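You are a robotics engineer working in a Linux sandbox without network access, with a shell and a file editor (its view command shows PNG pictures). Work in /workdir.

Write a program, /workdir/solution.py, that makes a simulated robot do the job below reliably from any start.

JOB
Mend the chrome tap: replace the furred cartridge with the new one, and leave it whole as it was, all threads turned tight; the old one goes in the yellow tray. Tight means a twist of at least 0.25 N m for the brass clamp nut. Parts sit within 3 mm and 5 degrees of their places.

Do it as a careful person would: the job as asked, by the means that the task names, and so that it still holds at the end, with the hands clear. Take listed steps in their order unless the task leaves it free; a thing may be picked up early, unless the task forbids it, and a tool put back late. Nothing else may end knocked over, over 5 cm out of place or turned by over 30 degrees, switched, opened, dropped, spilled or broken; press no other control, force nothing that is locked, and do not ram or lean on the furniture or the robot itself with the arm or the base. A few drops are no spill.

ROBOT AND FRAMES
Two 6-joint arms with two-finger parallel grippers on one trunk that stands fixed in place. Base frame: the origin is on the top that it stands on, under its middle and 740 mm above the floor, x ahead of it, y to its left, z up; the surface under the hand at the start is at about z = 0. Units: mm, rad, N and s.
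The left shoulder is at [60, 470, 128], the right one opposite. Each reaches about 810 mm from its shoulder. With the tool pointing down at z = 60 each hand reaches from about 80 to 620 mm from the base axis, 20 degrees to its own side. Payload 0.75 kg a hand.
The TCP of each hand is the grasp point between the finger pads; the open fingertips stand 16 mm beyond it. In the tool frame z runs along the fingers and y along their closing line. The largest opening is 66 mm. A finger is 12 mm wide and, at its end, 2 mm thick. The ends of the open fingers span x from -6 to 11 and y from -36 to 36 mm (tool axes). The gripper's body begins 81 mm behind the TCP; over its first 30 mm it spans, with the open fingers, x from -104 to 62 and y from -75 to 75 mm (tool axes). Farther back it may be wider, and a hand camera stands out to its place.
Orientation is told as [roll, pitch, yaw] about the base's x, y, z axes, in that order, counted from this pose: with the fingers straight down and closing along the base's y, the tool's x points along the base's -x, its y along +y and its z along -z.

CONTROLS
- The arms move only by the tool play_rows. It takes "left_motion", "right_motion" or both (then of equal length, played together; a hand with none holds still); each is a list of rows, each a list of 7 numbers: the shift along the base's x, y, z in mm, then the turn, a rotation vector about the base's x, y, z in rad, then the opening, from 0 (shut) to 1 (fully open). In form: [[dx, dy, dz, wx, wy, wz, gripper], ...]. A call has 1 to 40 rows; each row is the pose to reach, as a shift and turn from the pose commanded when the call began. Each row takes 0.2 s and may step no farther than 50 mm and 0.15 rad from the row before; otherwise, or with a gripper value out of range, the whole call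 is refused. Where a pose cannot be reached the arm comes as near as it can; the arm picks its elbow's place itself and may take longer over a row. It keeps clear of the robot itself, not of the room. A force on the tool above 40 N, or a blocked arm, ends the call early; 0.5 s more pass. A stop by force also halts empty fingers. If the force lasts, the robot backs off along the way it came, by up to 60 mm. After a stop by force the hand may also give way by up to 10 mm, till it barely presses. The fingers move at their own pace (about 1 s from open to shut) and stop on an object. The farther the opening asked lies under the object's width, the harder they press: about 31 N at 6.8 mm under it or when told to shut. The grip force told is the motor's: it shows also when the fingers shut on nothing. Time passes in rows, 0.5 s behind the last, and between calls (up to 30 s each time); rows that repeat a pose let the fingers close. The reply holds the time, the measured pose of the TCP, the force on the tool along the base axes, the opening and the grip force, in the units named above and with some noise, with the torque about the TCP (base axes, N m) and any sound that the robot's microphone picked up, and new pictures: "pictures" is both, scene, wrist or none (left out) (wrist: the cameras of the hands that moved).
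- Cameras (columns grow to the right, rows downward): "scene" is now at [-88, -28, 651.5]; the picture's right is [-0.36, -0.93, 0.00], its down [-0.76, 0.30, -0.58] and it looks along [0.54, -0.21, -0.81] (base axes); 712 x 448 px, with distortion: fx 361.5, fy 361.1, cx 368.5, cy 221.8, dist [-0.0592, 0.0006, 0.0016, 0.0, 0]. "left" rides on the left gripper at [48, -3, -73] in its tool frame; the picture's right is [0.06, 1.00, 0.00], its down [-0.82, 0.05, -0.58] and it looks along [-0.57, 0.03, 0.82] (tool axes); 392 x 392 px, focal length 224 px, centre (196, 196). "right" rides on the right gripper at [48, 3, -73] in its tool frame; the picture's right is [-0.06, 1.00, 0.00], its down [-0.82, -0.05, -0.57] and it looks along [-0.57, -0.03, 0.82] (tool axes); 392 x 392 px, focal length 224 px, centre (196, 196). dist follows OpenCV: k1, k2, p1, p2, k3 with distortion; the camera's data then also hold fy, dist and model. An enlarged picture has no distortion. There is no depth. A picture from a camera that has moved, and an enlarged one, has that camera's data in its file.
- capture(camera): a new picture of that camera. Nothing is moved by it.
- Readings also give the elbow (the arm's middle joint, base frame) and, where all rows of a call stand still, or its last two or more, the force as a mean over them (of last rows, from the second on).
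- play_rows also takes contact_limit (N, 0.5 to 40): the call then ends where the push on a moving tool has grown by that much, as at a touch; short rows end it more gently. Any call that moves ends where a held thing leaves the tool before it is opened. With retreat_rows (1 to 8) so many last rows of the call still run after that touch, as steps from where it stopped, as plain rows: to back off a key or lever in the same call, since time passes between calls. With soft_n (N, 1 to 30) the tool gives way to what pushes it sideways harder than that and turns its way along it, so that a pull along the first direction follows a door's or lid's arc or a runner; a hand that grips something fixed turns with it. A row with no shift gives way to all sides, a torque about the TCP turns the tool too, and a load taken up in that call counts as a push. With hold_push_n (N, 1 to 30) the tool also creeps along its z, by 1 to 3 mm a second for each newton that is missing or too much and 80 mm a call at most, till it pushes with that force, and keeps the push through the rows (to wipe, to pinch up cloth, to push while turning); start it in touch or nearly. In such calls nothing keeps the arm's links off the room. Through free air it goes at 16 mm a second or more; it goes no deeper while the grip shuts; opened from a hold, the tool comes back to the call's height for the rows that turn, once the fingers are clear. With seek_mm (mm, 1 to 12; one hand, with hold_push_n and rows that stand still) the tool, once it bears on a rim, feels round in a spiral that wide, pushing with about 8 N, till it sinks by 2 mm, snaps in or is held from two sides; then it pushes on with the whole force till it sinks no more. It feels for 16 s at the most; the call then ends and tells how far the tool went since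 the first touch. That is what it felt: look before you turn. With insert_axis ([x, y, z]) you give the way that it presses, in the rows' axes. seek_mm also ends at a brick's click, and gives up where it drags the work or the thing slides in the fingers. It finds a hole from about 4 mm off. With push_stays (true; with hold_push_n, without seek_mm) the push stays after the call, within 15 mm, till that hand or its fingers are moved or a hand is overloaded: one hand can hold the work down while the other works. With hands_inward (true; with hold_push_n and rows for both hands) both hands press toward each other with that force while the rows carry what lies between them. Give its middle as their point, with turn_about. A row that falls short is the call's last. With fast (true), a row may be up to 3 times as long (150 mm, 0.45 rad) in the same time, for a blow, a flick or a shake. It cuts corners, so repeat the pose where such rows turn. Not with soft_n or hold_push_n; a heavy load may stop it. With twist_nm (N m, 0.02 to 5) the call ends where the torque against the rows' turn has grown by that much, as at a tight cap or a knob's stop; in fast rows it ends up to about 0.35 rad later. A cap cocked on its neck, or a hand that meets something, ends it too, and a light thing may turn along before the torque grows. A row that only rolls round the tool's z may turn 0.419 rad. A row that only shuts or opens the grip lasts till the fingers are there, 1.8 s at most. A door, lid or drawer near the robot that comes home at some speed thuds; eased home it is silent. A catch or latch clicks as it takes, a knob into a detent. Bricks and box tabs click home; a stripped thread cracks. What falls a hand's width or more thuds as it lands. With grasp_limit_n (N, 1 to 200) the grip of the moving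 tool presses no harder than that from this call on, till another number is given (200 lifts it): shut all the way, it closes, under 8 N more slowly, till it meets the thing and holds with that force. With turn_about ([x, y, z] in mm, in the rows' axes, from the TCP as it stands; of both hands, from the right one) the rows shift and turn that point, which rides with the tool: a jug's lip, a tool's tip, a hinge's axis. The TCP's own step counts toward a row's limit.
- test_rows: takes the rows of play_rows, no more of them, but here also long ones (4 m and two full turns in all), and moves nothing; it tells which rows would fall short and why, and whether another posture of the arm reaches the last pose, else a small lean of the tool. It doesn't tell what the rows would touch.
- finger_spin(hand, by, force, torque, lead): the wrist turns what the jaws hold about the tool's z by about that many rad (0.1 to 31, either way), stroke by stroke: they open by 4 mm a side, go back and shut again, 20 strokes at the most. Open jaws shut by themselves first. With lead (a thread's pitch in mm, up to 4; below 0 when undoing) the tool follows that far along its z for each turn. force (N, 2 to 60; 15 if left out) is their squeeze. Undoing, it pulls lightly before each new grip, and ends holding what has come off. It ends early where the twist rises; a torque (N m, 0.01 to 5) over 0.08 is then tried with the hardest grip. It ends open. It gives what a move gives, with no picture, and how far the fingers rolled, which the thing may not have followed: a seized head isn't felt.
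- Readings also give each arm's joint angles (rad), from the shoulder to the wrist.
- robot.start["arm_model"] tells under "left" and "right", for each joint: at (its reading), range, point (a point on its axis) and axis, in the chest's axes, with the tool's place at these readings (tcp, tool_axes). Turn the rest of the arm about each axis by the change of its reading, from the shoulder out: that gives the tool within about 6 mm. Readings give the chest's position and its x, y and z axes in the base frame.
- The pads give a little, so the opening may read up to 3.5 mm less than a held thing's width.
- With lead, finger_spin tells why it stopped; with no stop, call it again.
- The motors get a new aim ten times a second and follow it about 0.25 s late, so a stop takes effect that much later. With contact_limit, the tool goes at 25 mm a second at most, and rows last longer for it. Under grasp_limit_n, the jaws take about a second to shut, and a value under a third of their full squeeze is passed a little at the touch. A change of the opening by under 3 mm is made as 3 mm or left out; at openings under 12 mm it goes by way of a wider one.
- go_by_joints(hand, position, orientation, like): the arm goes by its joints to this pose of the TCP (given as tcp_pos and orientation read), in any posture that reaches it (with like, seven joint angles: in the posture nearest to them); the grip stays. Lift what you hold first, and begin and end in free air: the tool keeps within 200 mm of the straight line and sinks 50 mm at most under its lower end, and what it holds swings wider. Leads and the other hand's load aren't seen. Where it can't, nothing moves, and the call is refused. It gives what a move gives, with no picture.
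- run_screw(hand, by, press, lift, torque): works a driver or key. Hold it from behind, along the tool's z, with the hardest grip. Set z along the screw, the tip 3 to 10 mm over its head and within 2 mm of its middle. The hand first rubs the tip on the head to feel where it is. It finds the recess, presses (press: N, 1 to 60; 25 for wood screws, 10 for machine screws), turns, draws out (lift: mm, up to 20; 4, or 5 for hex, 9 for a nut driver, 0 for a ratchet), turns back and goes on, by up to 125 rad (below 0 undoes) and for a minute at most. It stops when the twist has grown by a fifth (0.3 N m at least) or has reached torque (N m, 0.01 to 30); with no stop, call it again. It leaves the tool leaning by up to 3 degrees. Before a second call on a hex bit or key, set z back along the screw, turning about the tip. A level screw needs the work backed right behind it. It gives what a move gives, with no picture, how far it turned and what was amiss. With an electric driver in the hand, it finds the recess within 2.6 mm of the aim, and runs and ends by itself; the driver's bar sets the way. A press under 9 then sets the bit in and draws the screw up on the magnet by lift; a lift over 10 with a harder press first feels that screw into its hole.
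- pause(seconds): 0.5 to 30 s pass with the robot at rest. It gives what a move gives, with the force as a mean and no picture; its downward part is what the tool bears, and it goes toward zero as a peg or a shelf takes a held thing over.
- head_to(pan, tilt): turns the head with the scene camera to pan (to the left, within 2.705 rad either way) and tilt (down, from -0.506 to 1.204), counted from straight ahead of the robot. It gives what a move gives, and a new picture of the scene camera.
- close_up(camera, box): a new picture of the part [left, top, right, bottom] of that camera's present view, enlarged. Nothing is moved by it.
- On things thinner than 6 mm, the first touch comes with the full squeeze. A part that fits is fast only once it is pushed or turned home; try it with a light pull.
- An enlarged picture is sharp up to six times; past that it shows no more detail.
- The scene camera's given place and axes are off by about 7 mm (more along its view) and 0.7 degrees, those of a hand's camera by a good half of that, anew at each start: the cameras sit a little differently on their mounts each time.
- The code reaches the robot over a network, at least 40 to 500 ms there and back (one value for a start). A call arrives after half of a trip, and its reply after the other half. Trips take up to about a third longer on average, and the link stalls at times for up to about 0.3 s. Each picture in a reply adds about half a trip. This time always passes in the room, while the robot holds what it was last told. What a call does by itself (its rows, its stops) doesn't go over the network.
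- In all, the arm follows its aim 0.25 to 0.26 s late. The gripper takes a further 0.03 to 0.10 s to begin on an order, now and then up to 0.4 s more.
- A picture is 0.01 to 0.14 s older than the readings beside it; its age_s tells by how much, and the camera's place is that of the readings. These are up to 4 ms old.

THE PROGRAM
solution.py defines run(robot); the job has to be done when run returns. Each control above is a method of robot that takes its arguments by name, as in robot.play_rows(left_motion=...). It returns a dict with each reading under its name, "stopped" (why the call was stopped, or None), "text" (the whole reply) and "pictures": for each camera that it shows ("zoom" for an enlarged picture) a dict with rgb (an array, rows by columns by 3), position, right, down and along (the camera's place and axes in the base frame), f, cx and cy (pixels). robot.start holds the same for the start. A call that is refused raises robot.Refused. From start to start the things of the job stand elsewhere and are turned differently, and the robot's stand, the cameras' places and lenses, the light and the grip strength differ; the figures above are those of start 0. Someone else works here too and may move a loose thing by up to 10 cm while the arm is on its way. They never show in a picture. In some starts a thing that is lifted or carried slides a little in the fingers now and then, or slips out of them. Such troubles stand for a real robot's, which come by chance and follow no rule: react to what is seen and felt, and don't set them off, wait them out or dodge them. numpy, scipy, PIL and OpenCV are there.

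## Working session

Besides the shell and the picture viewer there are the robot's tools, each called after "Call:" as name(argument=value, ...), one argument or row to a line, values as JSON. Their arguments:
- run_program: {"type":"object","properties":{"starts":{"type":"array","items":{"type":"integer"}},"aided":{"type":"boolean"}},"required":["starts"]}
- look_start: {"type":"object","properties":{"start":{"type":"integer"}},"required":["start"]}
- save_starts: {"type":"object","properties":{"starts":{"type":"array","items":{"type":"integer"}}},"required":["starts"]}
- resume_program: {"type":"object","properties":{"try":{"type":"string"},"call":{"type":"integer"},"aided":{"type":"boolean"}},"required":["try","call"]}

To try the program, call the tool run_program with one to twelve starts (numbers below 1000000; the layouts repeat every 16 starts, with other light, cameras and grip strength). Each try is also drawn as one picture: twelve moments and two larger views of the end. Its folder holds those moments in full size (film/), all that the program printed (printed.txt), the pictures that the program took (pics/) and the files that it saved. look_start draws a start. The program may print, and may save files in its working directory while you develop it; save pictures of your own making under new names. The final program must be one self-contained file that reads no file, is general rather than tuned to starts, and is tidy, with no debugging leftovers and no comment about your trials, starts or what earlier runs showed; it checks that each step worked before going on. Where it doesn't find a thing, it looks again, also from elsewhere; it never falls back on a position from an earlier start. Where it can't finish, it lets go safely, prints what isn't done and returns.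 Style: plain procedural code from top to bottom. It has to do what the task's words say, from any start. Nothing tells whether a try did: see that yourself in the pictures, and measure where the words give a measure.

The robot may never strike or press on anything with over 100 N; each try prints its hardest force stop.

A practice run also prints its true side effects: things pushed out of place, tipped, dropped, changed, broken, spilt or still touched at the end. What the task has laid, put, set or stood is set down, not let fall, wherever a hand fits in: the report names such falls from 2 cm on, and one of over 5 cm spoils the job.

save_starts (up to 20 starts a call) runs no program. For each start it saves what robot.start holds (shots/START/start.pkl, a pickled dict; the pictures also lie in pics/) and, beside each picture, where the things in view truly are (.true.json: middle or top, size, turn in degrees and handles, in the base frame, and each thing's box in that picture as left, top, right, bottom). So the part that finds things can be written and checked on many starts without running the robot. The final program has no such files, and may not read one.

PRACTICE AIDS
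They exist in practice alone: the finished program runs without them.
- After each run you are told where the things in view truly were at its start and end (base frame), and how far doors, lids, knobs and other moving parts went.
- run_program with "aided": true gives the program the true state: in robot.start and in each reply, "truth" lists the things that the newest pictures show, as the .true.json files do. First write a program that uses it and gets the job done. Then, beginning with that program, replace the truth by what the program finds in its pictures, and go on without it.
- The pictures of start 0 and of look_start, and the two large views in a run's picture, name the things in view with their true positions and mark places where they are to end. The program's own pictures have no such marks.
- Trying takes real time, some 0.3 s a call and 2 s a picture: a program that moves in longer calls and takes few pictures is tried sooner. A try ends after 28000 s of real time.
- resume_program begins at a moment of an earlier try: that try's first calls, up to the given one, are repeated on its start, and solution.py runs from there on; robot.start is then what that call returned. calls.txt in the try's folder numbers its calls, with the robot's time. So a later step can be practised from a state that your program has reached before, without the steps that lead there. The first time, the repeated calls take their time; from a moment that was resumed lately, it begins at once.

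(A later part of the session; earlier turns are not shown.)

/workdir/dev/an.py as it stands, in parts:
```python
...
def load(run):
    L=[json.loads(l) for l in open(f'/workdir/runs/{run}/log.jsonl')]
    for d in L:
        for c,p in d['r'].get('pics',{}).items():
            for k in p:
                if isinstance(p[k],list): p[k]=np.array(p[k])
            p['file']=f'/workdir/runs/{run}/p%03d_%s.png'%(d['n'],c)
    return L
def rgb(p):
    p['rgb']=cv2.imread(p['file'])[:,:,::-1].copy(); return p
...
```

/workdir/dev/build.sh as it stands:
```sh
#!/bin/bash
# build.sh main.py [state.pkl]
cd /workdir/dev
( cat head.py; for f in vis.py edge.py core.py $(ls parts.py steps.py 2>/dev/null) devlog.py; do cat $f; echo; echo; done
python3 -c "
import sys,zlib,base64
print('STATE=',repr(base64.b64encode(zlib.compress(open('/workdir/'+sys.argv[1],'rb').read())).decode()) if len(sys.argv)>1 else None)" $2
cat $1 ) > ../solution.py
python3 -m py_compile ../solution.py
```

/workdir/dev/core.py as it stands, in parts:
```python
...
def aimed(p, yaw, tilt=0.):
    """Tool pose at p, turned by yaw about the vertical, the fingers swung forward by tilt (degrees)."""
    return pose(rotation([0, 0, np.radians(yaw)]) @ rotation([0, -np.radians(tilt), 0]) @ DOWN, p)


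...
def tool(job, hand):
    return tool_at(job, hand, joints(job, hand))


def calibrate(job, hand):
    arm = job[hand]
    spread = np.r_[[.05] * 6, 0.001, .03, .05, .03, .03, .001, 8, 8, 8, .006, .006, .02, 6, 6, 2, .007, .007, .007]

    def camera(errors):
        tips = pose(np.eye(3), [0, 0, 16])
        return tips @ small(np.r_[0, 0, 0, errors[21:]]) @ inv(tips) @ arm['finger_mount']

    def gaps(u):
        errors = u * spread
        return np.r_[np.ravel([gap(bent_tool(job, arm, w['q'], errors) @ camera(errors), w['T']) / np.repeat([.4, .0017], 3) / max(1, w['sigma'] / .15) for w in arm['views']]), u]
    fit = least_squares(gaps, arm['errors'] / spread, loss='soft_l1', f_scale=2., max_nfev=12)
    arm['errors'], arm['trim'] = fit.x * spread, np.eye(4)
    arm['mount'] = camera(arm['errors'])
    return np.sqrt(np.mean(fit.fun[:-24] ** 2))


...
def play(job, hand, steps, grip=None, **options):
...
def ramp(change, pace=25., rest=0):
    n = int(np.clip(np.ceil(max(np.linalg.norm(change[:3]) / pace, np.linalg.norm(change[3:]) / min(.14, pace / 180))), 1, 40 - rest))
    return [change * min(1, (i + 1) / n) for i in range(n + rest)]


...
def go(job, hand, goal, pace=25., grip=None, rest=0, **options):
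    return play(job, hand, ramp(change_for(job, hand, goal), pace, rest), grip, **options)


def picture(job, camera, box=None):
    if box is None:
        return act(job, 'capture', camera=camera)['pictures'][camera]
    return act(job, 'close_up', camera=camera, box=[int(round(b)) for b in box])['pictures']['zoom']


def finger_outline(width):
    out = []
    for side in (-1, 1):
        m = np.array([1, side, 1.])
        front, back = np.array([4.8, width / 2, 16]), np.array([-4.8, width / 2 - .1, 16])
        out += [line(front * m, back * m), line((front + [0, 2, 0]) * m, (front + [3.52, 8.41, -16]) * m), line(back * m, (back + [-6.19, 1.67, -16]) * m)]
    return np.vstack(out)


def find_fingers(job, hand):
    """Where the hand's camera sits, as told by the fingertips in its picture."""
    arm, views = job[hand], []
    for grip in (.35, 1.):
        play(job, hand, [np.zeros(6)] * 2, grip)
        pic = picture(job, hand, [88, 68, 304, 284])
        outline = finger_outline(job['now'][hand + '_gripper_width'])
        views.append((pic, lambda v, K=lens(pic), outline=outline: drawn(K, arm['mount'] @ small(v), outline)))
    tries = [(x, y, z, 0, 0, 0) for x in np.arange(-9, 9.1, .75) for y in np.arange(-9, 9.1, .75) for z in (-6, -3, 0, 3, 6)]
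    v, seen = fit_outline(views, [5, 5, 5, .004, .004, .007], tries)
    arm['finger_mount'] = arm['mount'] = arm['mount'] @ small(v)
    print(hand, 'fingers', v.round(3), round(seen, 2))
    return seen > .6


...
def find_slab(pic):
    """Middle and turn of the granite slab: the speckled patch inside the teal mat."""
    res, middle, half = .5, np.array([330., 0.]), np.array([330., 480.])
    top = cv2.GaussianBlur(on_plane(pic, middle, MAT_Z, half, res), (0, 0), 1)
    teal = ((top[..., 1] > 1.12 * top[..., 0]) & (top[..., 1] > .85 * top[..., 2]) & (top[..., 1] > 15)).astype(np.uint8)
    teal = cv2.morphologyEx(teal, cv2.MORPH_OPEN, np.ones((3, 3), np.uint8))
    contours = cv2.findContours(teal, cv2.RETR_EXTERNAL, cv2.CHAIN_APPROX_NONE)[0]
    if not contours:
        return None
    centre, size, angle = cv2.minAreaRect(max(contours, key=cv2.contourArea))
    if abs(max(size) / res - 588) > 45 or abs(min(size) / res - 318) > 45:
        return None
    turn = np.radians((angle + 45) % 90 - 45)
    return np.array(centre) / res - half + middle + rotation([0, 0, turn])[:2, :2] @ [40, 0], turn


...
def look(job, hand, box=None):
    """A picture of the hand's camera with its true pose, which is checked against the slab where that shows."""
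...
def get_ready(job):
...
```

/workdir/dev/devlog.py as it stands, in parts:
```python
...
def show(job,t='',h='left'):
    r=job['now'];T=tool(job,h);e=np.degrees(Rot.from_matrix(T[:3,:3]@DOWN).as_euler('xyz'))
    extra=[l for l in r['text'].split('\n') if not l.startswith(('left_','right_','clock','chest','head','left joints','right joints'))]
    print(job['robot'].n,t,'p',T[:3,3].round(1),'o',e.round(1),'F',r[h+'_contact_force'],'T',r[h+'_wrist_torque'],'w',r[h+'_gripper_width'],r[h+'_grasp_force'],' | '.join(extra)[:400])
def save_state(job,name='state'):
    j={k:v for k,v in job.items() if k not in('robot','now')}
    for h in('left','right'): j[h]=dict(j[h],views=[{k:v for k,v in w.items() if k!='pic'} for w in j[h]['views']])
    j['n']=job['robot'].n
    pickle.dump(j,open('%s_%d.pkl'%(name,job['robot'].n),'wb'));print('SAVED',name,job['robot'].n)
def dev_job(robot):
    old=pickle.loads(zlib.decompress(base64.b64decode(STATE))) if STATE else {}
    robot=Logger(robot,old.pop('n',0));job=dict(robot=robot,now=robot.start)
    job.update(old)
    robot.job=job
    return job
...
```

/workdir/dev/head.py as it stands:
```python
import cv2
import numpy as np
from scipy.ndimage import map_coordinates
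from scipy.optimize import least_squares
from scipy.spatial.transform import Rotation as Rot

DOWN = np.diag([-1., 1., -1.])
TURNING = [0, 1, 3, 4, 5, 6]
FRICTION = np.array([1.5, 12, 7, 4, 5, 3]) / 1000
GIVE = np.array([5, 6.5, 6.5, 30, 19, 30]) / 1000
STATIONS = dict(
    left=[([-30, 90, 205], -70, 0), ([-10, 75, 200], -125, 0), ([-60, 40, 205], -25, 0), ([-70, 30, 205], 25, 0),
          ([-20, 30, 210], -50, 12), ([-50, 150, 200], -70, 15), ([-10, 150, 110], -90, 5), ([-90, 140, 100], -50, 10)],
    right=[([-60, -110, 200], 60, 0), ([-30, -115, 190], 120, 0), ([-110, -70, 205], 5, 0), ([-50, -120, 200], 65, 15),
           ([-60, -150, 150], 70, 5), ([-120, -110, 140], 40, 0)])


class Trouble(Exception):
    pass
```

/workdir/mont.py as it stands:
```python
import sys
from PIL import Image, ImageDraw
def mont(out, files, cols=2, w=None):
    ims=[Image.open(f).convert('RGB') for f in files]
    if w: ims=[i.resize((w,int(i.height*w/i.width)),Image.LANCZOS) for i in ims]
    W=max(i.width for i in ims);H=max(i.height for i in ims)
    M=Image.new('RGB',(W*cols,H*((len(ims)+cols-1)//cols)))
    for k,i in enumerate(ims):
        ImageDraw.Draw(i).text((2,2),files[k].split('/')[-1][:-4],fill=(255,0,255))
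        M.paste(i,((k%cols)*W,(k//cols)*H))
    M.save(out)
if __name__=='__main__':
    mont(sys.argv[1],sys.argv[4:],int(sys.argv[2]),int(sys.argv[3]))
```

Call:
run_program(
  starts=[2,5,9,12,14,7],
  aided=true,
)

```text
start 2: the program ran to its end; ended at 69 s after 44 calls; force stops 0; side effects: none; picture: runs/014_start2/film.png
truly, at the start (base frame, mm): new cartridge middle [485.0, -90.0, 49.0], turned -7.0 degrees; chrome shroud middle [390.0, 40.0, 120.0], turned -90.0 degrees; chrome tap lever middle [357.0, 40.0, 152.0], turned -90.0 degrees; yellow tray top [250.0, -175.0, 13.0], turned -90.0 degrees; yellow tray middle [250.0, -175.0, 24.0], turned -90.0 degrees; mixer tap body middle [344.0, 40.0, 62.0], turned -90.0 degrees; green work shorts middle [111.0, 795.0, 33.0], its own corners (two of the hem, then the upper outer ends) [[59.0, 803.0, 1.0], [64.0, 686.0, 1.0], [172.0, 672.0, 3.0], [199.0, 821.0, 3.0]], the middle of its top edge [127.0, 716.0, 1.0], 18% lying open; plumbing job board middle [350.0, 40.0, 14.0], turned -90.0 degrees; tap leaflet middle [620.0, 40.0, 133.0], turned -90.0 degrees
truly, at the end (base frame, mm): new cartridge middle [485.0, -90.0, 49.0], turned -7.0 degrees; chrome shroud middle [390.0, 40.0, 120.0], turned -90.0 degrees; chrome tap lever middle [357.0, 40.0, 152.0], turned -90.0 degrees; yellow tray top [250.0, -175.0, 13.0], turned -90.0 degrees; yellow tray middle [250.0, -175.0, 24.0], turned -90.0 degrees; mixer tap body middle [344.0, 40.0, 62.0], turned -90.0 degrees; plumbing job board middle [350.0, 40.0, 14.0], turned -90.0 degrees; tap leaflet middle [620.0, 40.0, 133.0], turned -90.0 degrees
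left fingers [-0.141 -1.014 -4.931  0.    -0.002  0.002] 0.99
calibration left 0.47 [ 0.033  0.006  0.009 -0.075 -0.033  0.011 -0.    -0.001 -0.011  0.005 -0.006 -0.     2.112 -0.481  1.239  0.003 -0.006 -0.01   4.165 -0.131 -0.992 -0.002  0.001 -0.   ] 8
right fingers [-3.416  5.829 -2.765 -0.003 -0.002  0.007] 0.98
calibration right 0.33 [-0.027  0.012  0.006  0.077 -0.034  0.018  0.    -0.009 -0.019  0.003  0.006  0.    -6.05  -5.112  2.84   0.001  0.002 -0.013  4.058  0.205 -0.912  0.001  0.003  0.   ] 6
[-392.408  -45.144    0.   ]
SAVED state 44

start 5: the program crashed; ended at 47 s after 31 calls; force stops 0; side effects: none; picture: runs/014_start5/film.png
truly, at the start (base frame, mm): new cartridge middle [370.0, -169.0, 49.0], turned -136.0 degrees; chrome shroud middle [290.0, -10.0, 120.0], turned -90.0 degrees; chrome tap lever middle [257.0, -10.0, 152.0], turned -90.0 degrees; yellow tray top [150.0, -225.0, 13.0], turned -90.0 degrees; mixer tap body middle [244.0, -10.0, 62.0], turned -90.0 degrees; yellow tray middle [150.0, -225.0, 24.0], turned -90.0 degrees; plumbing job board middle [250.0, -10.0, 14.0], turned -90.0 degrees; tap leaflet middle [520.0, -10.0, 133.0], turned -90.0 degrees
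truly, at the end (base frame, mm): new cartridge middle [370.0, -169.0, 49.0], turned -136.0 degrees; chrome shroud middle [290.0, -10.0, 120.0], turned -90.0 degrees; chrome tap lever middle [257.0, -10.0, 152.0], turned -90.0 degrees; yellow tray top [150.0, -225.0, 13.0], turned -90.0 degrees; yellow tray middle [150.0, -225.0, 24.0], turned -90.0 degrees; mixer tap body middle [244.0, -10.0, 62.0], turned -90.0 degrees; plumbing job board middle [250.0, -10.0, 14.0], turned -90.0 degrees; tap leaflet middle [520.0, -10.0, 133.0], turned -90.0 degrees
left fingers [ 7.343  0.863  3.924 -0.001  0.002 -0.005] 0.94
calibration left 0.43 [ 0.005 -0.001  0.01  -0.059  0.024  0.013  0.     0.001 -0.006  0.007 -0.001  0.    -0.175  0.167  0.085  0.002 -0.002 -0.     3.976  0.162 -0.719 -0.001 -0.002 -0.   ] 8
right fingers [-17.376   3.225  11.014   0.006   0.118   0.024] 0.6
Traceback (most recent call last):
  File "solution.py", line 598, in run
    get_ready(job);print(job['base'][:3,3]);save_state(job)
    ~~~~~~~~~^^^^^
  File "solution.py", line 527, in get_ready
    raise Trouble('fingers')
<run_path>.Trouble: fingers

start 9: the program crashed; ended at 10 s after 6 calls; force stops 0; side effects: none; picture: runs/014_start9/film.png
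truly, at the start (base frame, mm): new cartridge middle [377.0, -180.0, 49.0], turned -136.0 degrees; chrome shroud middle [390.0, 40.0, 120.0], turned -90.0 degrees; chrome tap lever middle [357.0, 40.0, 152.0], turned -90.0 degrees; yellow tray top [250.0, -175.0, 13.0], turned -90.0 degrees; mixer tap body middle [344.0, 40.0, 62.0], turned -90.0 degrees; yellow tray middle [250.0, -175.0, 24.0], turned -90.0 degrees; plumbing job board middle [350.0, 40.0, 14.0], turned -90.0 degrees; tap leaflet middle [620.0, 40.0, 133.0], turned -90.0 degrees
truly, at the end (base frame, mm): new cartridge middle [377.0, -180.0, 49.0], turned -136.0 degrees; chrome shroud middle [390.0, 40.0, 120.0], turned -90.0 degrees; chrome tap lever middle [357.0, 40.0, 152.0], turned -90.0 degrees; yellow tray top [250.0, -175.0, 13.0], turned -90.0 degrees; yellow tray middle [250.0, -175.0, 24.0], turned -90.0 degrees; mixer tap body middle [344.0, 40.0, 62.0], turned -90.0 degrees; plumbing job board middle [350.0, 40.0, 14.0], turned -90.0 degrees
Traceback (most recent call last):
  File "solution.py", line 598, in run
    get_ready(job);print(job['base'][:3,3]);save_state(job)
    ~~~~~~~~~^^^^^
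  File "solution.py", line 523, in get_ready
    map_slab(job)
    ~~~~~~~~^^^^^
  File "solution.py", line 474, in map_slab
    raise Trouble('the tap was not found')
<run_path>.Trouble: the tap was not found

start 12: the program crashed; ended at 11 s after 6 calls; force stops 0; side effects: none; picture: runs/014_start12/film.png
truly, at the start (base frame, mm): new cartridge middle [358.0, -132.0, 49.0], turned -4.0 degrees; chrome shroud middle [290.0, 40.0, 120.0], turned -90.0 degrees; chrome tap lever middle [257.0, 40.0, 152.0], turned -90.0 degrees; yellow tray top [150.0, -175.0, 13.0], turned -90.0 degrees; mixer tap body middle [244.0, 40.0, 62.0], turned -90.0 degrees; plumbing job board middle [250.0, 40.0, 14.0], turned -90.0 degrees; tap leaflet middle [524.0, 37.0, 133.0], turned -91.0 degrees; yellow tray middle [150.0, -175.0, 24.0], turned -90.0 degrees
truly, at the end (base frame, mm): new cartridge middle [358.0, -132.0, 49.0], turned -4.0 degrees; chrome shroud middle [290.0, 40.0, 120.0], turned -90.0 degrees; chrome tap lever middle [257.0, 40.0, 152.0], turned -90.0 degrees; yellow tray top [150.0, -175.0, 13.0], turned -90.0 degrees; yellow tray middle [150.0, -175.0, 24.0], turned -90.0 degrees; mixer tap body middle [244.0, 40.0, 62.0], turned -90.0 degrees; plumbing job board middle [250.0, 40.0, 14.0], turned -90.0 degrees
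Traceback (most recent call last):
  File "solution.py", line 598, in run
    get_ready(job);print(job['base'][:3,3]);save_state(job)
    ~~~~~~~~~^^^^^
  File "solution.py", line 523, in get_ready
    map_slab(job)
    ~~~~~~~~^^^^^
  File "solution.py", line 474, in map_slab
    raise Trouble('the tap was not found')
<run_path>.Trouble: the tap was not found

start 14: the program ran to its end; ended at 72 s after 44 calls; force stops 0; side effects: none; picture: runs/014_start14/film.png
truly, at the start (base frame, mm): new cartridge middle [390.0, -106.0, 49.0], turned -72.0 degrees; chrome shroud middle [390.0, 40.0, 120.0], turned -90.0 degrees; chrome tap lever middle [357.0, 40.0, 152.0], turned -90.0 degrees; yellow tray top [250.0, -175.0, 13.0], turned -90.0 degrees; yellow tray middle [250.0, -175.0, 24.0], turned -90.0 degrees; mixer tap body middle [344.0, 40.0, 62.0], turned -90.0 degrees; plumbing job board middle [350.0, 40.0, 14.0], turned -90.0 degrees; tap leaflet middle [620.0, 40.0, 133.0], turned -90.0 degrees
truly, at the end (base frame, mm): new cartridge middle [390.0, -106.0, 49.0], turned -72.0 degrees; chrome shroud middle [390.0, 40.0, 120.0], turned -90.0 degrees; chrome tap lever middle [357.0, 40.0, 152.0], turned -90.0 degrees; yellow tray top [250.0, -175.0, 13.0], turned -90.0 degrees; yellow tray middle [250.0, -175.0, 24.0], turned -90.0 degrees; mixer tap body middle [344.0, 40.0, 62.0], turned -90.0 degrees; plumbing job board middle [350.0, 40.0, 14.0], turned -90.0 degrees; tap leaflet middle [620.0, 40.0, 133.0], turned -90.0 degrees
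left fingers [-3.437  5.15   1.274 -0.     0.002  0.006] 0.95
calibration left 0.29 [ 0.016 -0.002  0.017 -0.047 -0.016  0.038 -0.     0.    -0.018  0.003 -0.008  0.     6.844 -3.199 -0.145  0.002 -0.001 -0.014  3.9    0.047 -0.727 -0.001  0.003 -0.001] 8
right fingers [ 1.052  2.59  -1.83   0.004 -0.001 -0.001] 0.98
calibration right 0.32 [-0.02   0.013  0.003 -0.006  0.04  -0.    -0.    -0.01  -0.001  0.001 -0.004 -0.     4.916  5.061  3.226  0.001  0.004  0.002  3.694 -0.105  0.123  0.002  0.001 -0.   ] 6
[-396.223  -44.311    0.   ]
SAVED state 44

start 7: the program ran to its end; ended at 81 s after 44 calls; force stops 0; side effects: none; picture: runs/014_start7/film.png
truly, at the start (base frame, mm): new cartridge middle [358.0, -104.0, 49.0], turned -118.0 degrees; chrome shroud middle [390.0, 40.0, 120.0], turned -90.0 degrees; chrome tap lever middle [357.0, 40.0, 152.0], turned -90.0 degrees; yellow tray top [250.0, -175.0, 13.0], turned -90.0 degrees; yellow tray middle [250.0, -175.0, 24.0], turned -90.0 degrees; mixer tap body middle [344.0, 40.0, 62.0], turned -90.0 degrees; plumbing job board middle [350.0, 40.0, 14.0], turned -90.0 degrees; tap leaflet middle [620.0, 40.0, 133.0], turned -90.0 degrees
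truly, at the end (base frame, mm): new cartridge middle [358.0, -104.0, 49.0], turned -118.0 degrees; chrome shroud middle [390.0, 40.0, 120.0], turned -90.0 degrees; chrome tap lever middle [357.0, 40.0, 152.0], turned -90.0 degrees; yellow tray top [250.0, -175.0, 13.0], turned -90.0 degrees; yellow tray middle [250.0, -175.0, 24.0], turned -90.0 degrees; mixer tap body middle [344.0, 40.0, 62.0], turned -90.0 degrees; plumbing job board middle [350.0, 40.0, 14.0], turned -90.0 degrees; tap leaflet middle [620.0, 40.0, 133.0], turned -90.0 degrees
left fingers [ 0.842  2.521  1.189  0.004 -0.008 -0.003] 0.96
calibration left 0.51 [-0.007  0.003  0.015 -0.037  0.016 -0.006  0.     0.    -0.02   0.002 -0.    -0.     8.134 -3.777  1.228  0.001 -0.004 -0.011  4.194 -0.023 -1.701 -0.001  0.004  0.   ] 8
right fingers [ 1.147 -0.974  2.738 -0.006 -0.006  0.003] 0.97
calibration right 0.35 [ 0.023  0.006  0.018 -0.078 -0.031 -0.008 -0.    -0.005 -0.017  0.001 -0.001 -0.     6.217  8.138  2.043 -0.002 -0.004  0.007  4.345 -0.013 -0.66   0.003 -0.002 -0.   ] 6
[-401.03   -40.929    0.   ]
SAVED state 44
```

```bash
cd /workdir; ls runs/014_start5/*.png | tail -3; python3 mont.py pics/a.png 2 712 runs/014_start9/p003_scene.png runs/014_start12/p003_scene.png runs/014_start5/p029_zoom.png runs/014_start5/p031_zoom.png
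```

```text
runs/014_start5/p025_zoom.png
runs/014_start5/p029_zoom.png
runs/014_start5/p031_zoom.png
```

View /workdir/pics/a.png

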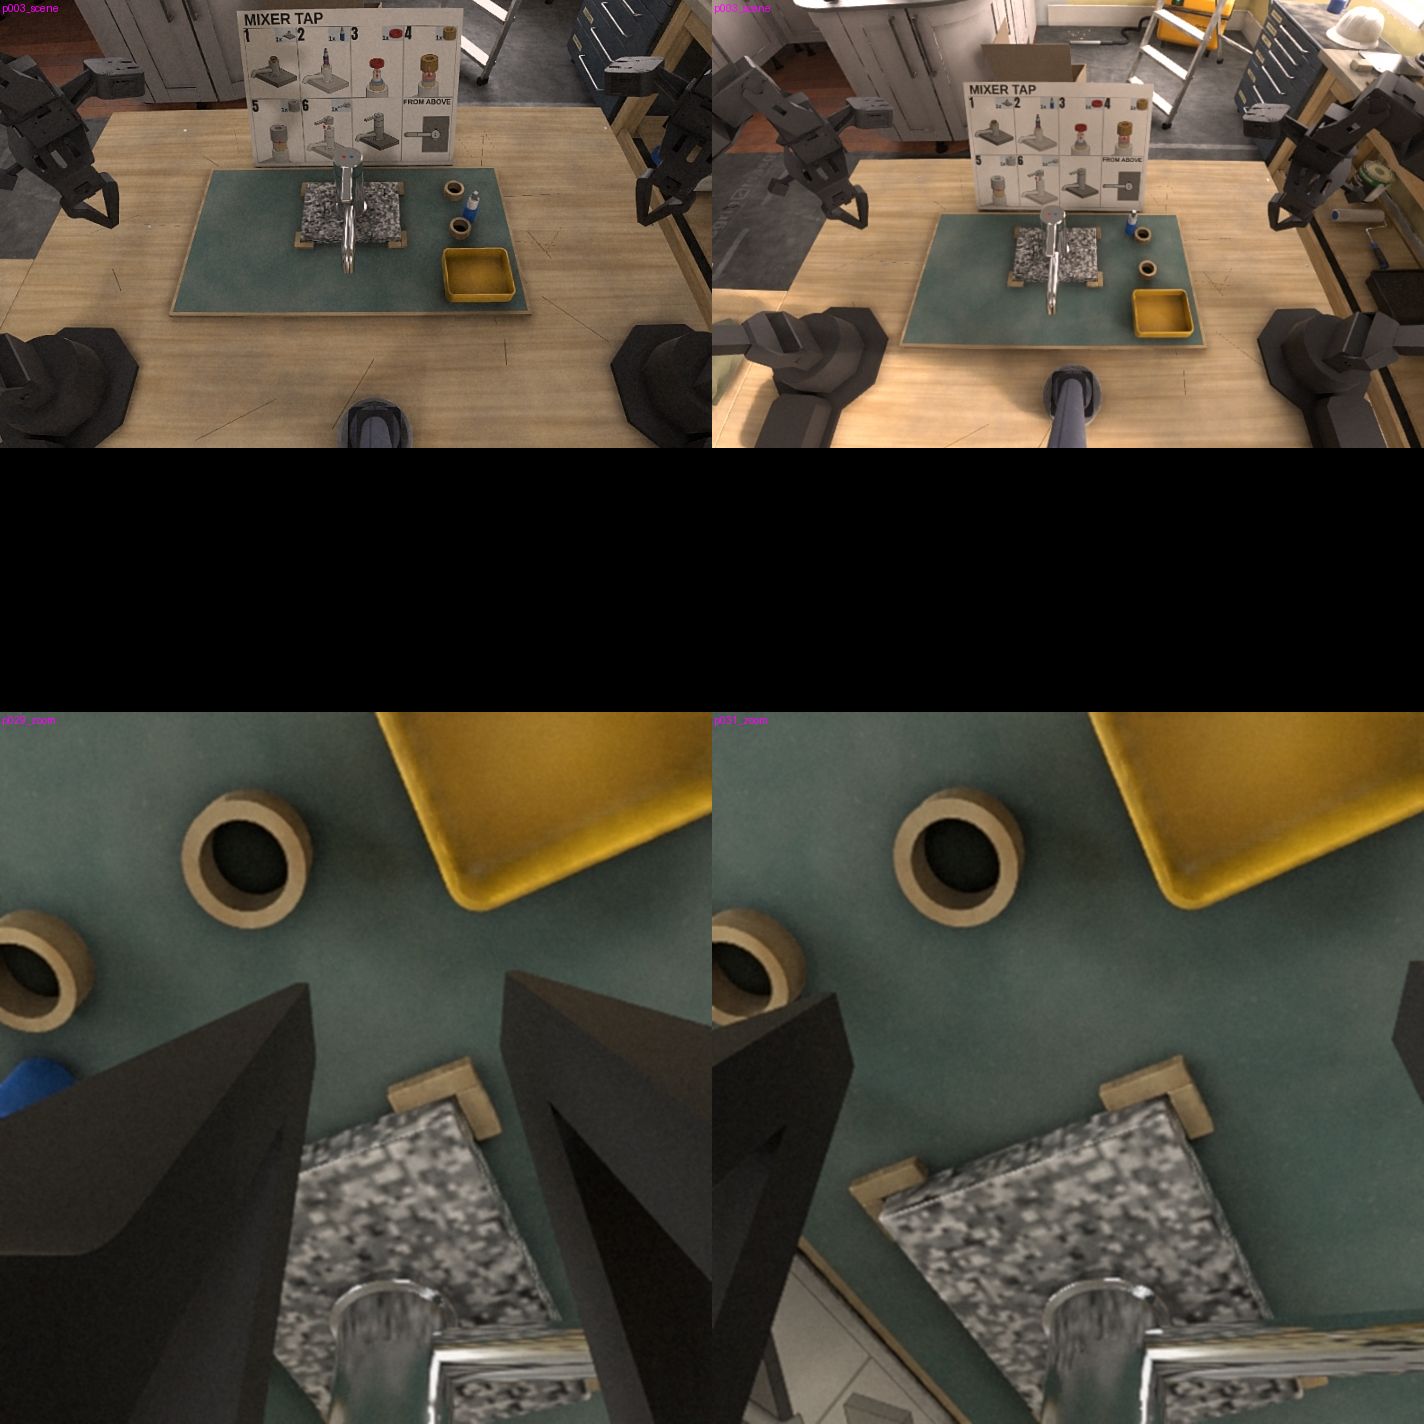

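```bash
cd /workdir/dev; python3 - <<'E'
s=open('core.py').read()
s=s.replace("""    teal = ((top[..., 1] > 1.12 * top[..., 0]) & (top[..., 1] > .85 * top[..., 2]) & (top[..., 1] > 15)).astype(np.uint8)
""","""    green = np.log((top[..., 1] + 3) / (top[..., 0] + 3))
    wood = np.median(green[(top[..., 0] > 1.3 * top[..., 2]) & (top[..., 1] > 30)])
    teal = ((green > wood + .25) & (top[..., 1] > .8 * top[..., 2]) & (top[..., 1] > 15)).astype(np.uint8)
""")
s=s.replace("    return np.vstack(out)\n","    return np.vstack(out) + [4.05, 0, -.8, 0, 0, 0]\n")
s=s.replace("6, 6, 2, .007",".3, .3, .7, .007")
s=s.replace("for x in np.arange(-9, 9.1, .75) for y in np.arange(-9, 9.1, .75) for z in (-6, -3, 0, 3, 6)","for x in np.arange(-12, 12.1, .75) for y in np.arange(-12, 12.1, .75) for z in range(-9, 10, 3)")
open('core.py','w').write(s)
E
cat > t15.py <<'E'
from an import *
import glob,sys
exec(open('head.py').read()+open('vis.py').read()+open('edge.py').read()+open('core.py').read())
for run in sorted(glob.glob('../runs/01[4-9]_start*')):
    for d in load(run.split('/')[-1]):
        if d['call']=='head_to':
            p=rgb(d['r']['pics']['scene']);print(run,find_slab(p));break
E
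python3 t15.py
cat > e9.py <<'E'
def run(robot):
    job=dev_job(robot)
    get_ready(job);save_state(job)
    go(job,'left',aimed([-60,120,205],-35,0))
    go(job,'left',aimed([0,0,195],-35,0),rest=1);look(job,'left')
    for z in (185,172,162): go(job,'left',aimed([0,0,z],-35,0),6)
    show(job)
    play(job,'left',[np.zeros(6)],0);show(job,'shut');save_state(job)
    for i in range(12):
        r=play(job,'left',ramp(np.array([0,0,2,0,0,0.]),2));picture(job,'scene');t=job['robot'].truth
        print(i,tool(job,'left')[2,3].round(1),r['left_contact_force'],t['mixer tap body']['foot_top_z'],t['chrome tap lever']['foot_top_z'],'pop' if 'pop' in r['text'] else '')
        if 'pop' in r['text']: break
E
sed -i "s/        print('calibration', hand, .*/        print('calibration', hand, round(calibrate(job, hand), 2), len(job[hand]['views']))/" core.py
./build.sh e9.py
```

```text
../runs/014_start12 (array([281.964,  54.565]), np.float64(-0.006802645530443902))
../runs/014_start14 (array([396.048,  38.221]), np.float64(-0.018516293269048422))
../runs/014_start2 (array([396.,  39.]), np.float64(0.0))
../runs/014_start5 (array([290.055,  -3.824]), np.float64(0.013512691077250607))
../runs/014_start7 (array([394.957,  44.299]), np.float64(0.01428474355785918))
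../runs/014_start9 (array([397.901,  30.628]), np.float64(0.0064101689267259294))
```

Call:
run_program(
  starts=[2,5,9,12,14,7],
  aided=true,
)

```text
start 2: the program ran to its end; ended at 91 s after 75 calls; force stops 1, the hardest at 40 N; side effects: tp lever is still touched; picture: runs/015_start2/film.png
truly, at the start (base frame, mm): new cartridge middle [485.0, -90.0, 49.0], turned -7.0 degrees; chrome shroud middle [390.0, 40.0, 120.0], turned -90.0 degrees; chrome tap lever middle [357.0, 40.0, 152.0], turned -90.0 degrees; yellow tray top [250.0, -175.0, 13.0], turned -90.0 degrees; yellow tray middle [250.0, -175.0, 24.0], turned -90.0 degrees; mixer tap body middle [344.0, 40.0, 62.0], turned -90.0 degrees; green work shorts middle [111.0, 795.0, 33.0], its own corners (two of the hem, then the upper outer ends) [[59.0, 803.0, 1.0], [64.0, 686.0, 1.0], [172.0, 672.0, 3.0], [199.0, 821.0, 3.0]], the middle of its top edge [127.0, 716.0, 1.0], 18% lying open; plumbing job board middle [350.0, 40.0, 14.0], turned -90.0 degrees; tap leaflet middle [620.0, 40.0, 133.0], turned -90.0 degrees
truly, at the end (base frame, mm): new cartridge middle [485.0, -90.0, 49.0], turned -7.0 degrees; chrome shroud middle [390.0, 41.0, 120.0], turned -90.0 degrees; chrome tap lever middle [357.0, 41.0, 152.0], turned -90.0 degrees; yellow tray top [250.0, -175.0, 13.0], turned -90.0 degrees; mixer tap body middle [344.0, 41.0, 62.0], turned -90.0 degrees; plumbing job board middle [350.0, 40.0, 14.0], turned -90.0 degrees; yellow tray middle [250.0, -175.0, 24.0], turned -90.0 degrees; tap leaflet middle [620.0, 40.0, 133.0], turned -90.0 degrees
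left fingers [-0.021 -3.789 -7.919  0.001 -0.001  0.002] 0.99
calibration left 0.41 8
right fingers [-3.839  3.023 -5.861 -0.002 -0.001  0.007] 0.98
calibration right 0.31 6
SAVED state 44
50  p [ -0.1   2.2 157.6] o [ -0.    0.5 -35.1] F [17.1, -19.5, 5.2] T [0.22, 0.15, 0.01] w 65.9 0.1 
51 shut p [ -0.6   1.7 157.6] o [ -0.1   0.5 -35.1] F [-8.0, 9.4, -8.3] T [-0.48, -0.03, 0.07] w 46.6 32.6 
SAVED state 51
0 157.7 [-13.6, 15.6, -15.0] [9.0, 114.0] [139.0, 165.0] 
1 157.8 [1.8, -2.5, -3.0] [9.0, 114.0] [139.0, 165.0] 
2 157.8 [-6.0, 5.6, -11.2] [9.0, 114.0] [139.0, 165.0] 
3 158.4 [-15.8, 18.4, -19.3] [9.0, 115.0] [139.0, 166.0] 
4 159.3 [-16.0, 19.9, -21.3] [9.0, 115.0] [139.0, 166.0] 
5 160.0 [-17.0, 20.8, -27.3] [9.0, 114.0] [139.0, 165.0] 
6 161.8 [-17.4, 22.2, -27.0] [9.0, 114.0] [139.0, 165.0] 
7 162.7 [5.2, -4.8, 5.3] [9.0, 114.0] [139.0, 165.0] 
8 162.8 [-13.0, 14.8, -9.7] [9.0, 114.0] [139.0, 165.0] 
9 162.8 [-10.6, 11.5, -12.5] [9.0, 114.0] [139.0, 165.0] 
10 162.8 [-12.9, 15.6, -16.8] [9.0, 114.0] [139.0, 165.0] 
11 162.9 [-13.5, 17.9, -17.2] [9.0, 114.0] [139.0, 165.0]

start 5: the program ran to its end; ended at 86 s after 65 calls; force stops 0; side effects: tp lever is still touched; picture: runs/015_start5/film.png
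truly, at the start (base frame, mm): new cartridge middle [370.0, -169.0, 49.0], turned -136.0 degrees; chrome shroud middle [290.0, -10.0, 120.0], turned -90.0 degrees; chrome tap lever middle [257.0, -10.0, 152.0], turned -90.0 degrees; yellow tray top [150.0, -225.0, 13.0], turned -90.0 degrees; mixer tap body middle [244.0, -10.0, 62.0], turned -90.0 degrees; yellow tray middle [150.0, -225.0, 24.0], turned -90.0 degrees; plumbing job board middle [250.0, -10.0, 14.0], turned -90.0 degrees; tap leaflet middle [520.0, -10.0, 133.0], turned -90.0 degrees
truly, at the end (base frame, mm): new cartridge middle [370.0, -169.0, 49.0], turned -136.0 degrees; chrome shroud middle [290.0, -9.0, 120.0], turned -90.0 degrees; chrome tap lever middle [258.0, -10.0, 161.0], turned -89.0 degrees; yellow tray top [150.0, -225.0, 13.0], turned -90.0 degrees; mixer tap body middle [244.0, -9.0, 62.0], turned -90.0 degrees; plumbing job board middle [250.0, -10.0, 14.0], turned -90.0 degrees; yellow tray middle [150.0, -225.0, 24.0], turned -90.0 degrees; tap leaflet middle [520.0, -10.0, 133.0], turned -90.0 degrees
left fingers [ 7.624 -2.009  0.957 -0.001  0.001 -0.005] 0.94
calibration left 0.26 8
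right fingers [-6.662 -1.249 10.947 -0.001 -0.001 -0.003] 0.88
calibration right 0.32 6
SAVED state 44
50  p [  0.2   0.7 161.6] o [  0.1   0.2 -35.3] F [10.1, -22.0, 4.7] T [0.22, 0.02, 0.0] w 65.6 0.1 
51 shut p [ -0.    0.4 161.7] o [ -0.2  -0.  -35.3] F [5.5, -10.6, -0.5] T [0.23, 0.14, -0.01] w 46.9 32.5 
SAVED state 51
0 161.7 [-0.7, 3.0, -9.5] [9.0, 114.0] [139.0, 165.0] 
1 161.8 [-8.6, 17.6, -18.4] [9.0, 114.0] [139.0, 165.0] 
2 162.0 [-9.1, 18.4, -20.7] [9.0, 114.0] [139.0, 165.0] 
3 162.3 [-9.9, 19.3, -21.8] [9.0, 114.0] [139.0, 165.0] 
4 163.1 [-10.2, 19.2, -23.1] [9.0, 114.0] [139.0, 165.0] 
5 164.0 [-9.8, 20.3, -25.6] [9.0, 114.0] [139.0, 165.0] 
6 172.7 [-2.2, 3.6, -7.6] [9.0, 114.0] [147.0, 174.0] pop

start 9: the program ran to its end; ended at 88 s after 63 calls; force stops 0; side effects: tp lever is still touched; picture: runs/015_start9/film.png
truly, at the start (base frame, mm): new cartridge middle [377.0, -180.0, 49.0], turned -136.0 degrees; chrome shroud middle [390.0, 40.0, 120.0], turned -90.0 degrees; chrome tap lever middle [357.0, 40.0, 152.0], turned -90.0 degrees; yellow tray top [250.0, -175.0, 13.0], turned -90.0 degrees; mixer tap body middle [344.0, 40.0, 62.0], turned -90.0 degrees; yellow tray middle [250.0, -175.0, 24.0], turned -90.0 degrees; plumbing job board middle [350.0, 40.0, 14.0], turned -90.0 degrees; tap leaflet middle [620.0, 40.0, 133.0], turned -90.0 degrees
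truly, at the end (base frame, mm): new cartridge middle [377.0, -180.0, 49.0], turned -136.0 degrees; chrome shroud middle [390.0, 41.0, 120.0], turned -90.0 degrees; chrome tap lever middle [358.0, 40.0, 159.0], turned -90.0 degrees; yellow tray top [250.0, -175.0, 13.0], turned -90.0 degrees; mixer tap body middle [344.0, 41.0, 62.0], turned -90.0 degrees; plumbing job board middle [350.0, 40.0, 14.0], turned -90.0 degrees; yellow tray middle [250.0, -175.0, 24.0], turned -90.0 degrees; tap leaflet middle [620.0, 40.0, 133.0], turned -90.0 degrees
left fingers [ 2.526 -0.889  1.432  0.001 -0.001 -0.006] 0.96
calibration left 0.45 8
right fingers [-3.182  0.383  2.929 -0.009  0.    -0.003] 0.94
calibration right 0.36 6
SAVED state 44
50  p [ -0.3   1.4 159.5] o [  0.    0.4 -34.9] F [12.9, -18.1, 4.0] T [0.14, 0.14, 0.01] w 66.0 0.0 
51 shut p [ -1.5   1.1 159.8] o [  0.2   0.5 -34.7] F [2.0, -3.3, 0.2] T [0.02, -0.03, 0.04] w 46.3 32.9 
SAVED state 51
0 159.9 [-4.7, 4.7, -4.1] [9.0, 114.0] [139.0, 165.0] 
1 159.9 [-3.7, 4.3, -7.9] [9.0, 114.0] [139.0, 165.0] 
2 160.4 [-13.0, 16.5, -17.7] [9.0, 114.0] [139.0, 166.0] 
3 160.8 [-14.8, 18.4, -19.4] [9.0, 115.0] [139.0, 166.0] 
4 161.2 [-15.9, 19.8, -19.6] [9.0, 114.0] [139.0, 165.0] 
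5 166.4 [-6.3, 7.8, -6.4] [9.0, 114.0] [145.0, 172.0] pop

start 12: the program ran to its end; ended at 103 s after 67 calls; force stops 0; side effects: tp lever is still touched; picture: runs/015_start12/film.png
truly, at the start (base frame, mm): new cartridge middle [358.0, -132.0, 49.0], turned -4.0 degrees; chrome shroud middle [290.0, 40.0, 120.0], turned -90.0 degrees; chrome tap lever middle [257.0, 40.0, 152.0], turned -90.0 degrees; yellow tray top [150.0, -175.0, 13.0], turned -90.0 degrees; mixer tap body middle [244.0, 40.0, 62.0], turned -90.0 degrees; plumbing job board middle [250.0, 40.0, 14.0], turned -90.0 degrees; tap leaflet middle [524.0, 37.0, 133.0], turned -91.0 degrees; yellow tray middle [150.0, -175.0, 24.0], turned -90.0 degrees
truly, at the end (base frame, mm): new cartridge middle [358.0, -132.0, 49.0], turned -4.0 degrees; chrome shroud middle [290.0, 41.0, 120.0], turned -90.0 degrees; chrome tap lever middle [257.0, 41.0, 161.0], turned -90.0 degrees; yellow tray top [150.0, -175.0, 13.0], turned -90.0 degrees; mixer tap body middle [243.0, 41.0, 62.0], turned -90.0 degrees; plumbing job board middle [250.0, 40.0, 14.0], turned -90.0 degrees; yellow tray middle [150.0, -175.0, 24.0], turned -90.0 degrees; tap leaflet middle [524.0, 37.0, 133.0], turned -91.0 degrees
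left fingers [ -1.629   1.546 -10.794   0.      0.003  -0.002] 1.0
calibration left 0.56 8
right fingers [-2.684 -2.76  -4.387  0.001  0.002  0.002] 0.97
calibration right 0.25 6
SAVED state 44
50  p [ -1.    0.7 164.9] o [ -0.   -0.1 -35.3] F [5.9, -10.7, 4.1] T [0.2, 0.22, 0.01] w 66.0 0.0 
51 shut p [ -0.7   0.6 164.8] o [  0.   -0.2 -35.3] F [5.0, -10.8, 3.7] T [0.25, 0.22, 0.0] w 46.8 32.7 
SAVED state 51
0 164.8 [6.2, -10.8, 1.6] [9.0, 114.0] [139.0, 165.0] 
1 164.8 [0.5, -1.1, -6.8] [9.0, 114.0] [139.0, 165.0] 
2 164.8 [-1.7, 4.6, -14.3] [9.0, 114.0] [139.0, 165.0] 
3 164.9 [-4.0, 9.1, -18.0] [9.0, 114.0] [139.0, 165.0] 
4 165.2 [-5.2, 9.6, -21.4] [9.0, 115.0] [139.0, 166.0] 
5 165.4 [-5.9, 10.6, -21.6] [9.0, 115.0] [139.0, 166.0] 
6 166.1 [-6.4, 11.4, -23.8] [9.0, 116.0] [140.0, 166.0] 
7 173.0 [-0.4, 0.2, -6.6] [9.0, 114.0] [146.0, 175.0] pop

start 14: the program ran to its end; ended at 88 s after 59 calls; force stops 0; side effects: tp lever is still touched; picture: runs/015_start14/film.png
truly, at the start (base frame, mm): new cartridge middle [390.0, -106.0, 49.0], turned -72.0 degrees; chrome shroud middle [390.0, 40.0, 120.0], turned -90.0 degrees; chrome tap lever middle [357.0, 40.0, 152.0], turned -90.0 degrees; yellow tray top [250.0, -175.0, 13.0], turned -90.0 degrees; yellow tray middle [250.0, -175.0, 24.0], turned -90.0 degrees; mixer tap body middle [344.0, 40.0, 62.0], turned -90.0 degrees; plumbing job board middle [350.0, 40.0, 14.0], turned -90.0 degrees; tap leaflet middle [620.0, 40.0, 133.0], turned -90.0 degrees
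truly, at the end (base frame, mm): new cartridge middle [390.0, -106.0, 49.0], turned -72.0 degrees; chrome shroud middle [390.0, 40.0, 120.0], turned -90.0 degrees; chrome tap lever middle [357.0, 39.0, 161.0], turned -90.0 degrees; yellow tray top [250.0, -175.0, 13.0], turned -90.0 degrees; mixer tap body middle [344.0, 40.0, 62.0], turned -90.0 degrees; plumbing job board middle [350.0, 40.0, 14.0], turned -90.0 degrees; yellow tray middle [250.0, -175.0, 24.0], turned -90.0 degrees; tap leaflet middle [620.0, 40.0, 133.0], turned -90.0 degrees
left fingers [-3.206  2.281 -1.702 -0.     0.002  0.006] 0.97
calibration left 0.38 8
right fingers [ 0.775 -0.2   -4.783  0.004 -0.001 -0.001] 0.99
calibration right 0.22 6
SAVED state 44
50  p [ -1.8   1.  159.5] o [  0.1   0.4 -35.3] F [14.5, -18.7, 4.5] T [0.24, 0.17, 0.02] w 65.9 0.0 
51 shut p [ -1.1   1.8 159.2] o [  0.2   0.4 -35. ] F [13.6, -13.9, 1.4] T [0.4, 0.18, -0.02] w 46.5 32.4 
SAVED state 51
0 159.3 [-10.6, 14.3, -18.4] [9.0, 114.0] [139.0, 165.0] 
1 159.3 [-8.4, 11.8, -20.5] [9.0, 114.0] [139.0, 165.0] 
2 159.9 [-13.7, 17.8, -23.3] [9.0, 115.0] [139.0, 166.0] 
3 168.8 [1.2, -1.5, -3.9] [9.0, 114.0] [147.0, 175.0] pop

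start 7: the program ran to its end; ended at 113 s after 75 calls; force stops 1, the hardest at 40 N; side effects: tp lever is still touched; picture: runs/015_start7/film.png
truly, at the start (base frame, mm): new cartridge middle [358.0, -104.0, 49.0], turned -118.0 degrees; chrome shroud middle [390.0, 40.0, 120.0], turned -90.0 degrees; chrome tap lever middle [357.0, 40.0, 152.0], turned -90.0 degrees; yellow tray top [250.0, -175.0, 13.0], turned -90.0 degrees; yellow tray middle [250.0, -175.0, 24.0], turned -90.0 degrees; mixer tap body middle [344.0, 40.0, 62.0], turned -90.0 degrees; plumbing job board middle [350.0, 40.0, 14.0], turned -90.0 degrees; tap leaflet middle [620.0, 40.0, 133.0], turned -90.0 degrees
truly, at the end (base frame, mm): new cartridge middle [358.0, -104.0, 49.0], turned -118.0 degrees; chrome shroud middle [390.0, 41.0, 120.0], turned -90.0 degrees; chrome tap lever middle [357.0, 41.0, 152.0], turned -90.0 degrees; yellow tray top [250.0, -175.0, 13.0], turned -90.0 degrees; mixer tap body middle [344.0, 41.0, 62.0], turned -90.0 degrees; plumbing job board middle [350.0, 40.0, 14.0], turned -90.0 degrees; yellow tray middle [250.0, -175.0, 24.0], turned -90.0 degrees; tap leaflet middle [620.0, 40.0, 133.0], turned -90.0 degrees
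left fingers [ 1.099 -0.364 -1.783  0.004 -0.008 -0.003] 0.95
calibration left 0.48 8
right fingers [ 1.224 -3.956 -0.244 -0.007 -0.009  0.003] 0.98
calibration right 0.38 6
SAVED state 44
50  p [ -0.3   1.2 160.6] o [ -0.1   0.5 -35.2] F [14.4, -20.3, 5.7] T [0.29, 0.11, -0.02] w 65.5 0.0 
51 shut p [ -0.8   1.  160.3] o [ -0.2   0.4 -35.2] F [15.3, -19.8, 4.7] T [0.41, 0.15, 0.01] w 46.8 33.2 
SAVED state 51
0 160.3 [1.1, -2.3, -8.5] [9.0, 114.0] [139.0, 165.0] 
1 160.3 [-8.2, 10.8, -18.8] [9.0, 114.0] [139.0, 165.0] 
2 160.5 [-11.0, 13.5, -21.0] [9.0, 114.0] [139.0, 165.0] 
3 160.9 [-13.9, 17.9, -25.4] [9.0, 115.0] [139.0, 166.0] 
4 161.1 [-16.2, 18.9, -25.3] [9.0, 115.0] [139.0, 166.0] 
5 161.7 [-17.1, 20.2, -28.2] [9.0, 115.0] [139.0, 166.0] 
6 162.5 [-9.8, 13.0, -21.6] [9.0, 115.0] [139.0, 166.0] 
7 164.1 [-17.1, 22.3, -29.4] [9.0, 114.0] [139.0, 165.0] 
8 163.7 [11.9, -14.3, 9.3] [9.0, 114.0] [139.0, 165.0] 
9 163.7 [2.1, -1.0, 0.0] [9.0, 114.0] [139.0, 165.0] 
10 163.7 [-12.4, 14.9, -14.6] [9.0, 114.0] [139.0, 165.0] 
11 163.7 [-12.6, 17.0, -17.7] [9.0, 114.0] [139.0, 165.0]
```

```bash
cd /workdir/dev; cat > e9.py <<'E'
def run(robot):
    job=dev_job(robot)
    show(job)
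    for i in range(3):
        r=play(job,'left',ramp(np.array([0,0,26,0,0,0.]),13));picture(job,'scene');t=job['robot'].truth;show(job)
        print(i,t['mixer tap body']['foot_top_z'],t['chrome tap lever']['foot_top_z'],t['chrome tap lever']['tilt'])
        if 'pop' in r['text']: break
E
./build.sh e9.py runs/015_start7/state_51.pkl
```

```text
(no output)
```

Call:
resume_program(
  try="015_start7",
  call=51,
  aided=true,
)

```text
start 7: the program ran to its end; ended at 96 s after 2 calls; force stops 0; side effects: tp lever is still touched; picture: runs/016_start7/film.png
truly, at the start (base frame, mm): new cartridge middle [358.0, -104.0, 49.0], turned -118.0 degrees; chrome shroud middle [390.0, 40.0, 120.0], turned -90.0 degrees; chrome tap lever middle [357.0, 40.0, 152.0], turned -90.0 degrees; yellow tray top [250.0, -175.0, 13.0], turned -90.0 degrees; yellow tray middle [250.0, -175.0, 24.0], turned -90.0 degrees; mixer tap body middle [344.0, 40.0, 62.0], turned -90.0 degrees; plumbing job board middle [350.0, 40.0, 14.0], turned -90.0 degrees; tap leaflet middle [620.0, 40.0, 133.0], turned -90.0 degrees
truly, at the end (base frame, mm): new cartridge middle [358.0, -104.0, 49.0], turned -118.0 degrees; chrome shroud middle [390.0, 40.0, 120.0], turned -90.0 degrees; chrome tap lever middle [358.0, 39.0, 185.0], turned -89.0 degrees; furred cartridge middle [390.0, 40.0, 118.0], turned -90.0 degrees; yellow tray top [250.0, -175.0, 13.0], turned -90.0 degrees; mixer tap body middle [344.0, 40.0, 62.0], turned -90.0 degrees; plumbing job board middle [350.0, 40.0, 14.0], turned -90.0 degrees; yellow tray middle [250.0, -175.0, 24.0], turned -90.0 degrees; tap leaflet middle [620.0, 40.0, 133.0], turned -90.0 degrees
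51  p [ -0.7   0.9 160. ] o [ -0.2   0.4 -35.2] F [15.4, -19.2, 4.4] T [0.41, 0.18, 0.03] w 46.8 33.1 
53  p [ -0.4   1.7 196.7] o [ -0.5  -0.6 -35.2] F [-12.3, 16.8, -8.7] T [-0.29, -0.16, -0.04] w 46.6 32.3 heard: pop
0 [9.0, 114.0] [169.0, 201.0] 3
```

```bash
cd /workdir/dev; ./build.sh e9.py runs/015_start2/state_51.pkl
```

```text
(no output)
```

Call:
resume_program(
  try="015_start2",
  call=51,
  aided=true,
)

```text
start 2: the program ran to its end; ended at 82 s after 2 calls; force stops 0; side effects: tp lever is still touched; picture: runs/017_start2/film.png
truly, at the start (base frame, mm): new cartridge middle [485.0, -90.0, 49.0], turned -7.0 degrees; chrome shroud middle [390.0, 40.0, 120.0], turned -90.0 degrees; chrome tap lever middle [357.0, 40.0, 152.0], turned -90.0 degrees; yellow tray top [250.0, -175.0, 13.0], turned -90.0 degrees; yellow tray middle [250.0, -175.0, 24.0], turned -90.0 degrees; mixer tap body middle [344.0, 40.0, 62.0], turned -90.0 degrees; green work shorts middle [111.0, 795.0, 33.0], its own corners (two of the hem, then the upper outer ends) [[59.0, 803.0, 1.0], [64.0, 686.0, 1.0], [172.0, 672.0, 3.0], [199.0, 821.0, 3.0]], the middle of its top edge [127.0, 716.0, 1.0], 18% lying open; plumbing job board middle [350.0, 40.0, 14.0], turned -90.0 degrees; tap leaflet middle [620.0, 40.0, 133.0], turned -90.0 degrees
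truly, at the end (base frame, mm): new cartridge middle [485.0, -90.0, 49.0], turned -7.0 degrees; chrome shroud middle [390.0, 40.0, 120.0], turned -90.0 degrees; chrome tap lever middle [358.0, 39.0, 187.0], turned -89.0 degrees; furred cartridge middle [390.0, 40.0, 118.0], turned -90.0 degrees; yellow tray top [250.0, -175.0, 13.0], turned -90.0 degrees; mixer tap body middle [344.0, 40.0, 62.0], turned -90.0 degrees; plumbing job board middle [350.0, 40.0, 14.0], turned -90.0 degrees; yellow tray middle [250.0, -175.0, 24.0], turned -90.0 degrees; tap leaflet middle [620.0, 40.0, 133.0], turned -90.0 degrees
51  p [ -0.5   1.4 157.6] o [ -0.1   0.5 -35. ] F [-9.0, 8.9, -8.0] T [-0.5, -0.08, 0.03] w 46.6 33.0 
53  p [ -1.    1.7 194.2] o [ -0.4  -0.6 -34.4] F [-12.9, 15.0, -8.1] T [-0.24, -0.13, -0.01] w 46.3 32.7 heard: pop
0 [9.0, 114.0] [171.0, 202.0] 2
```

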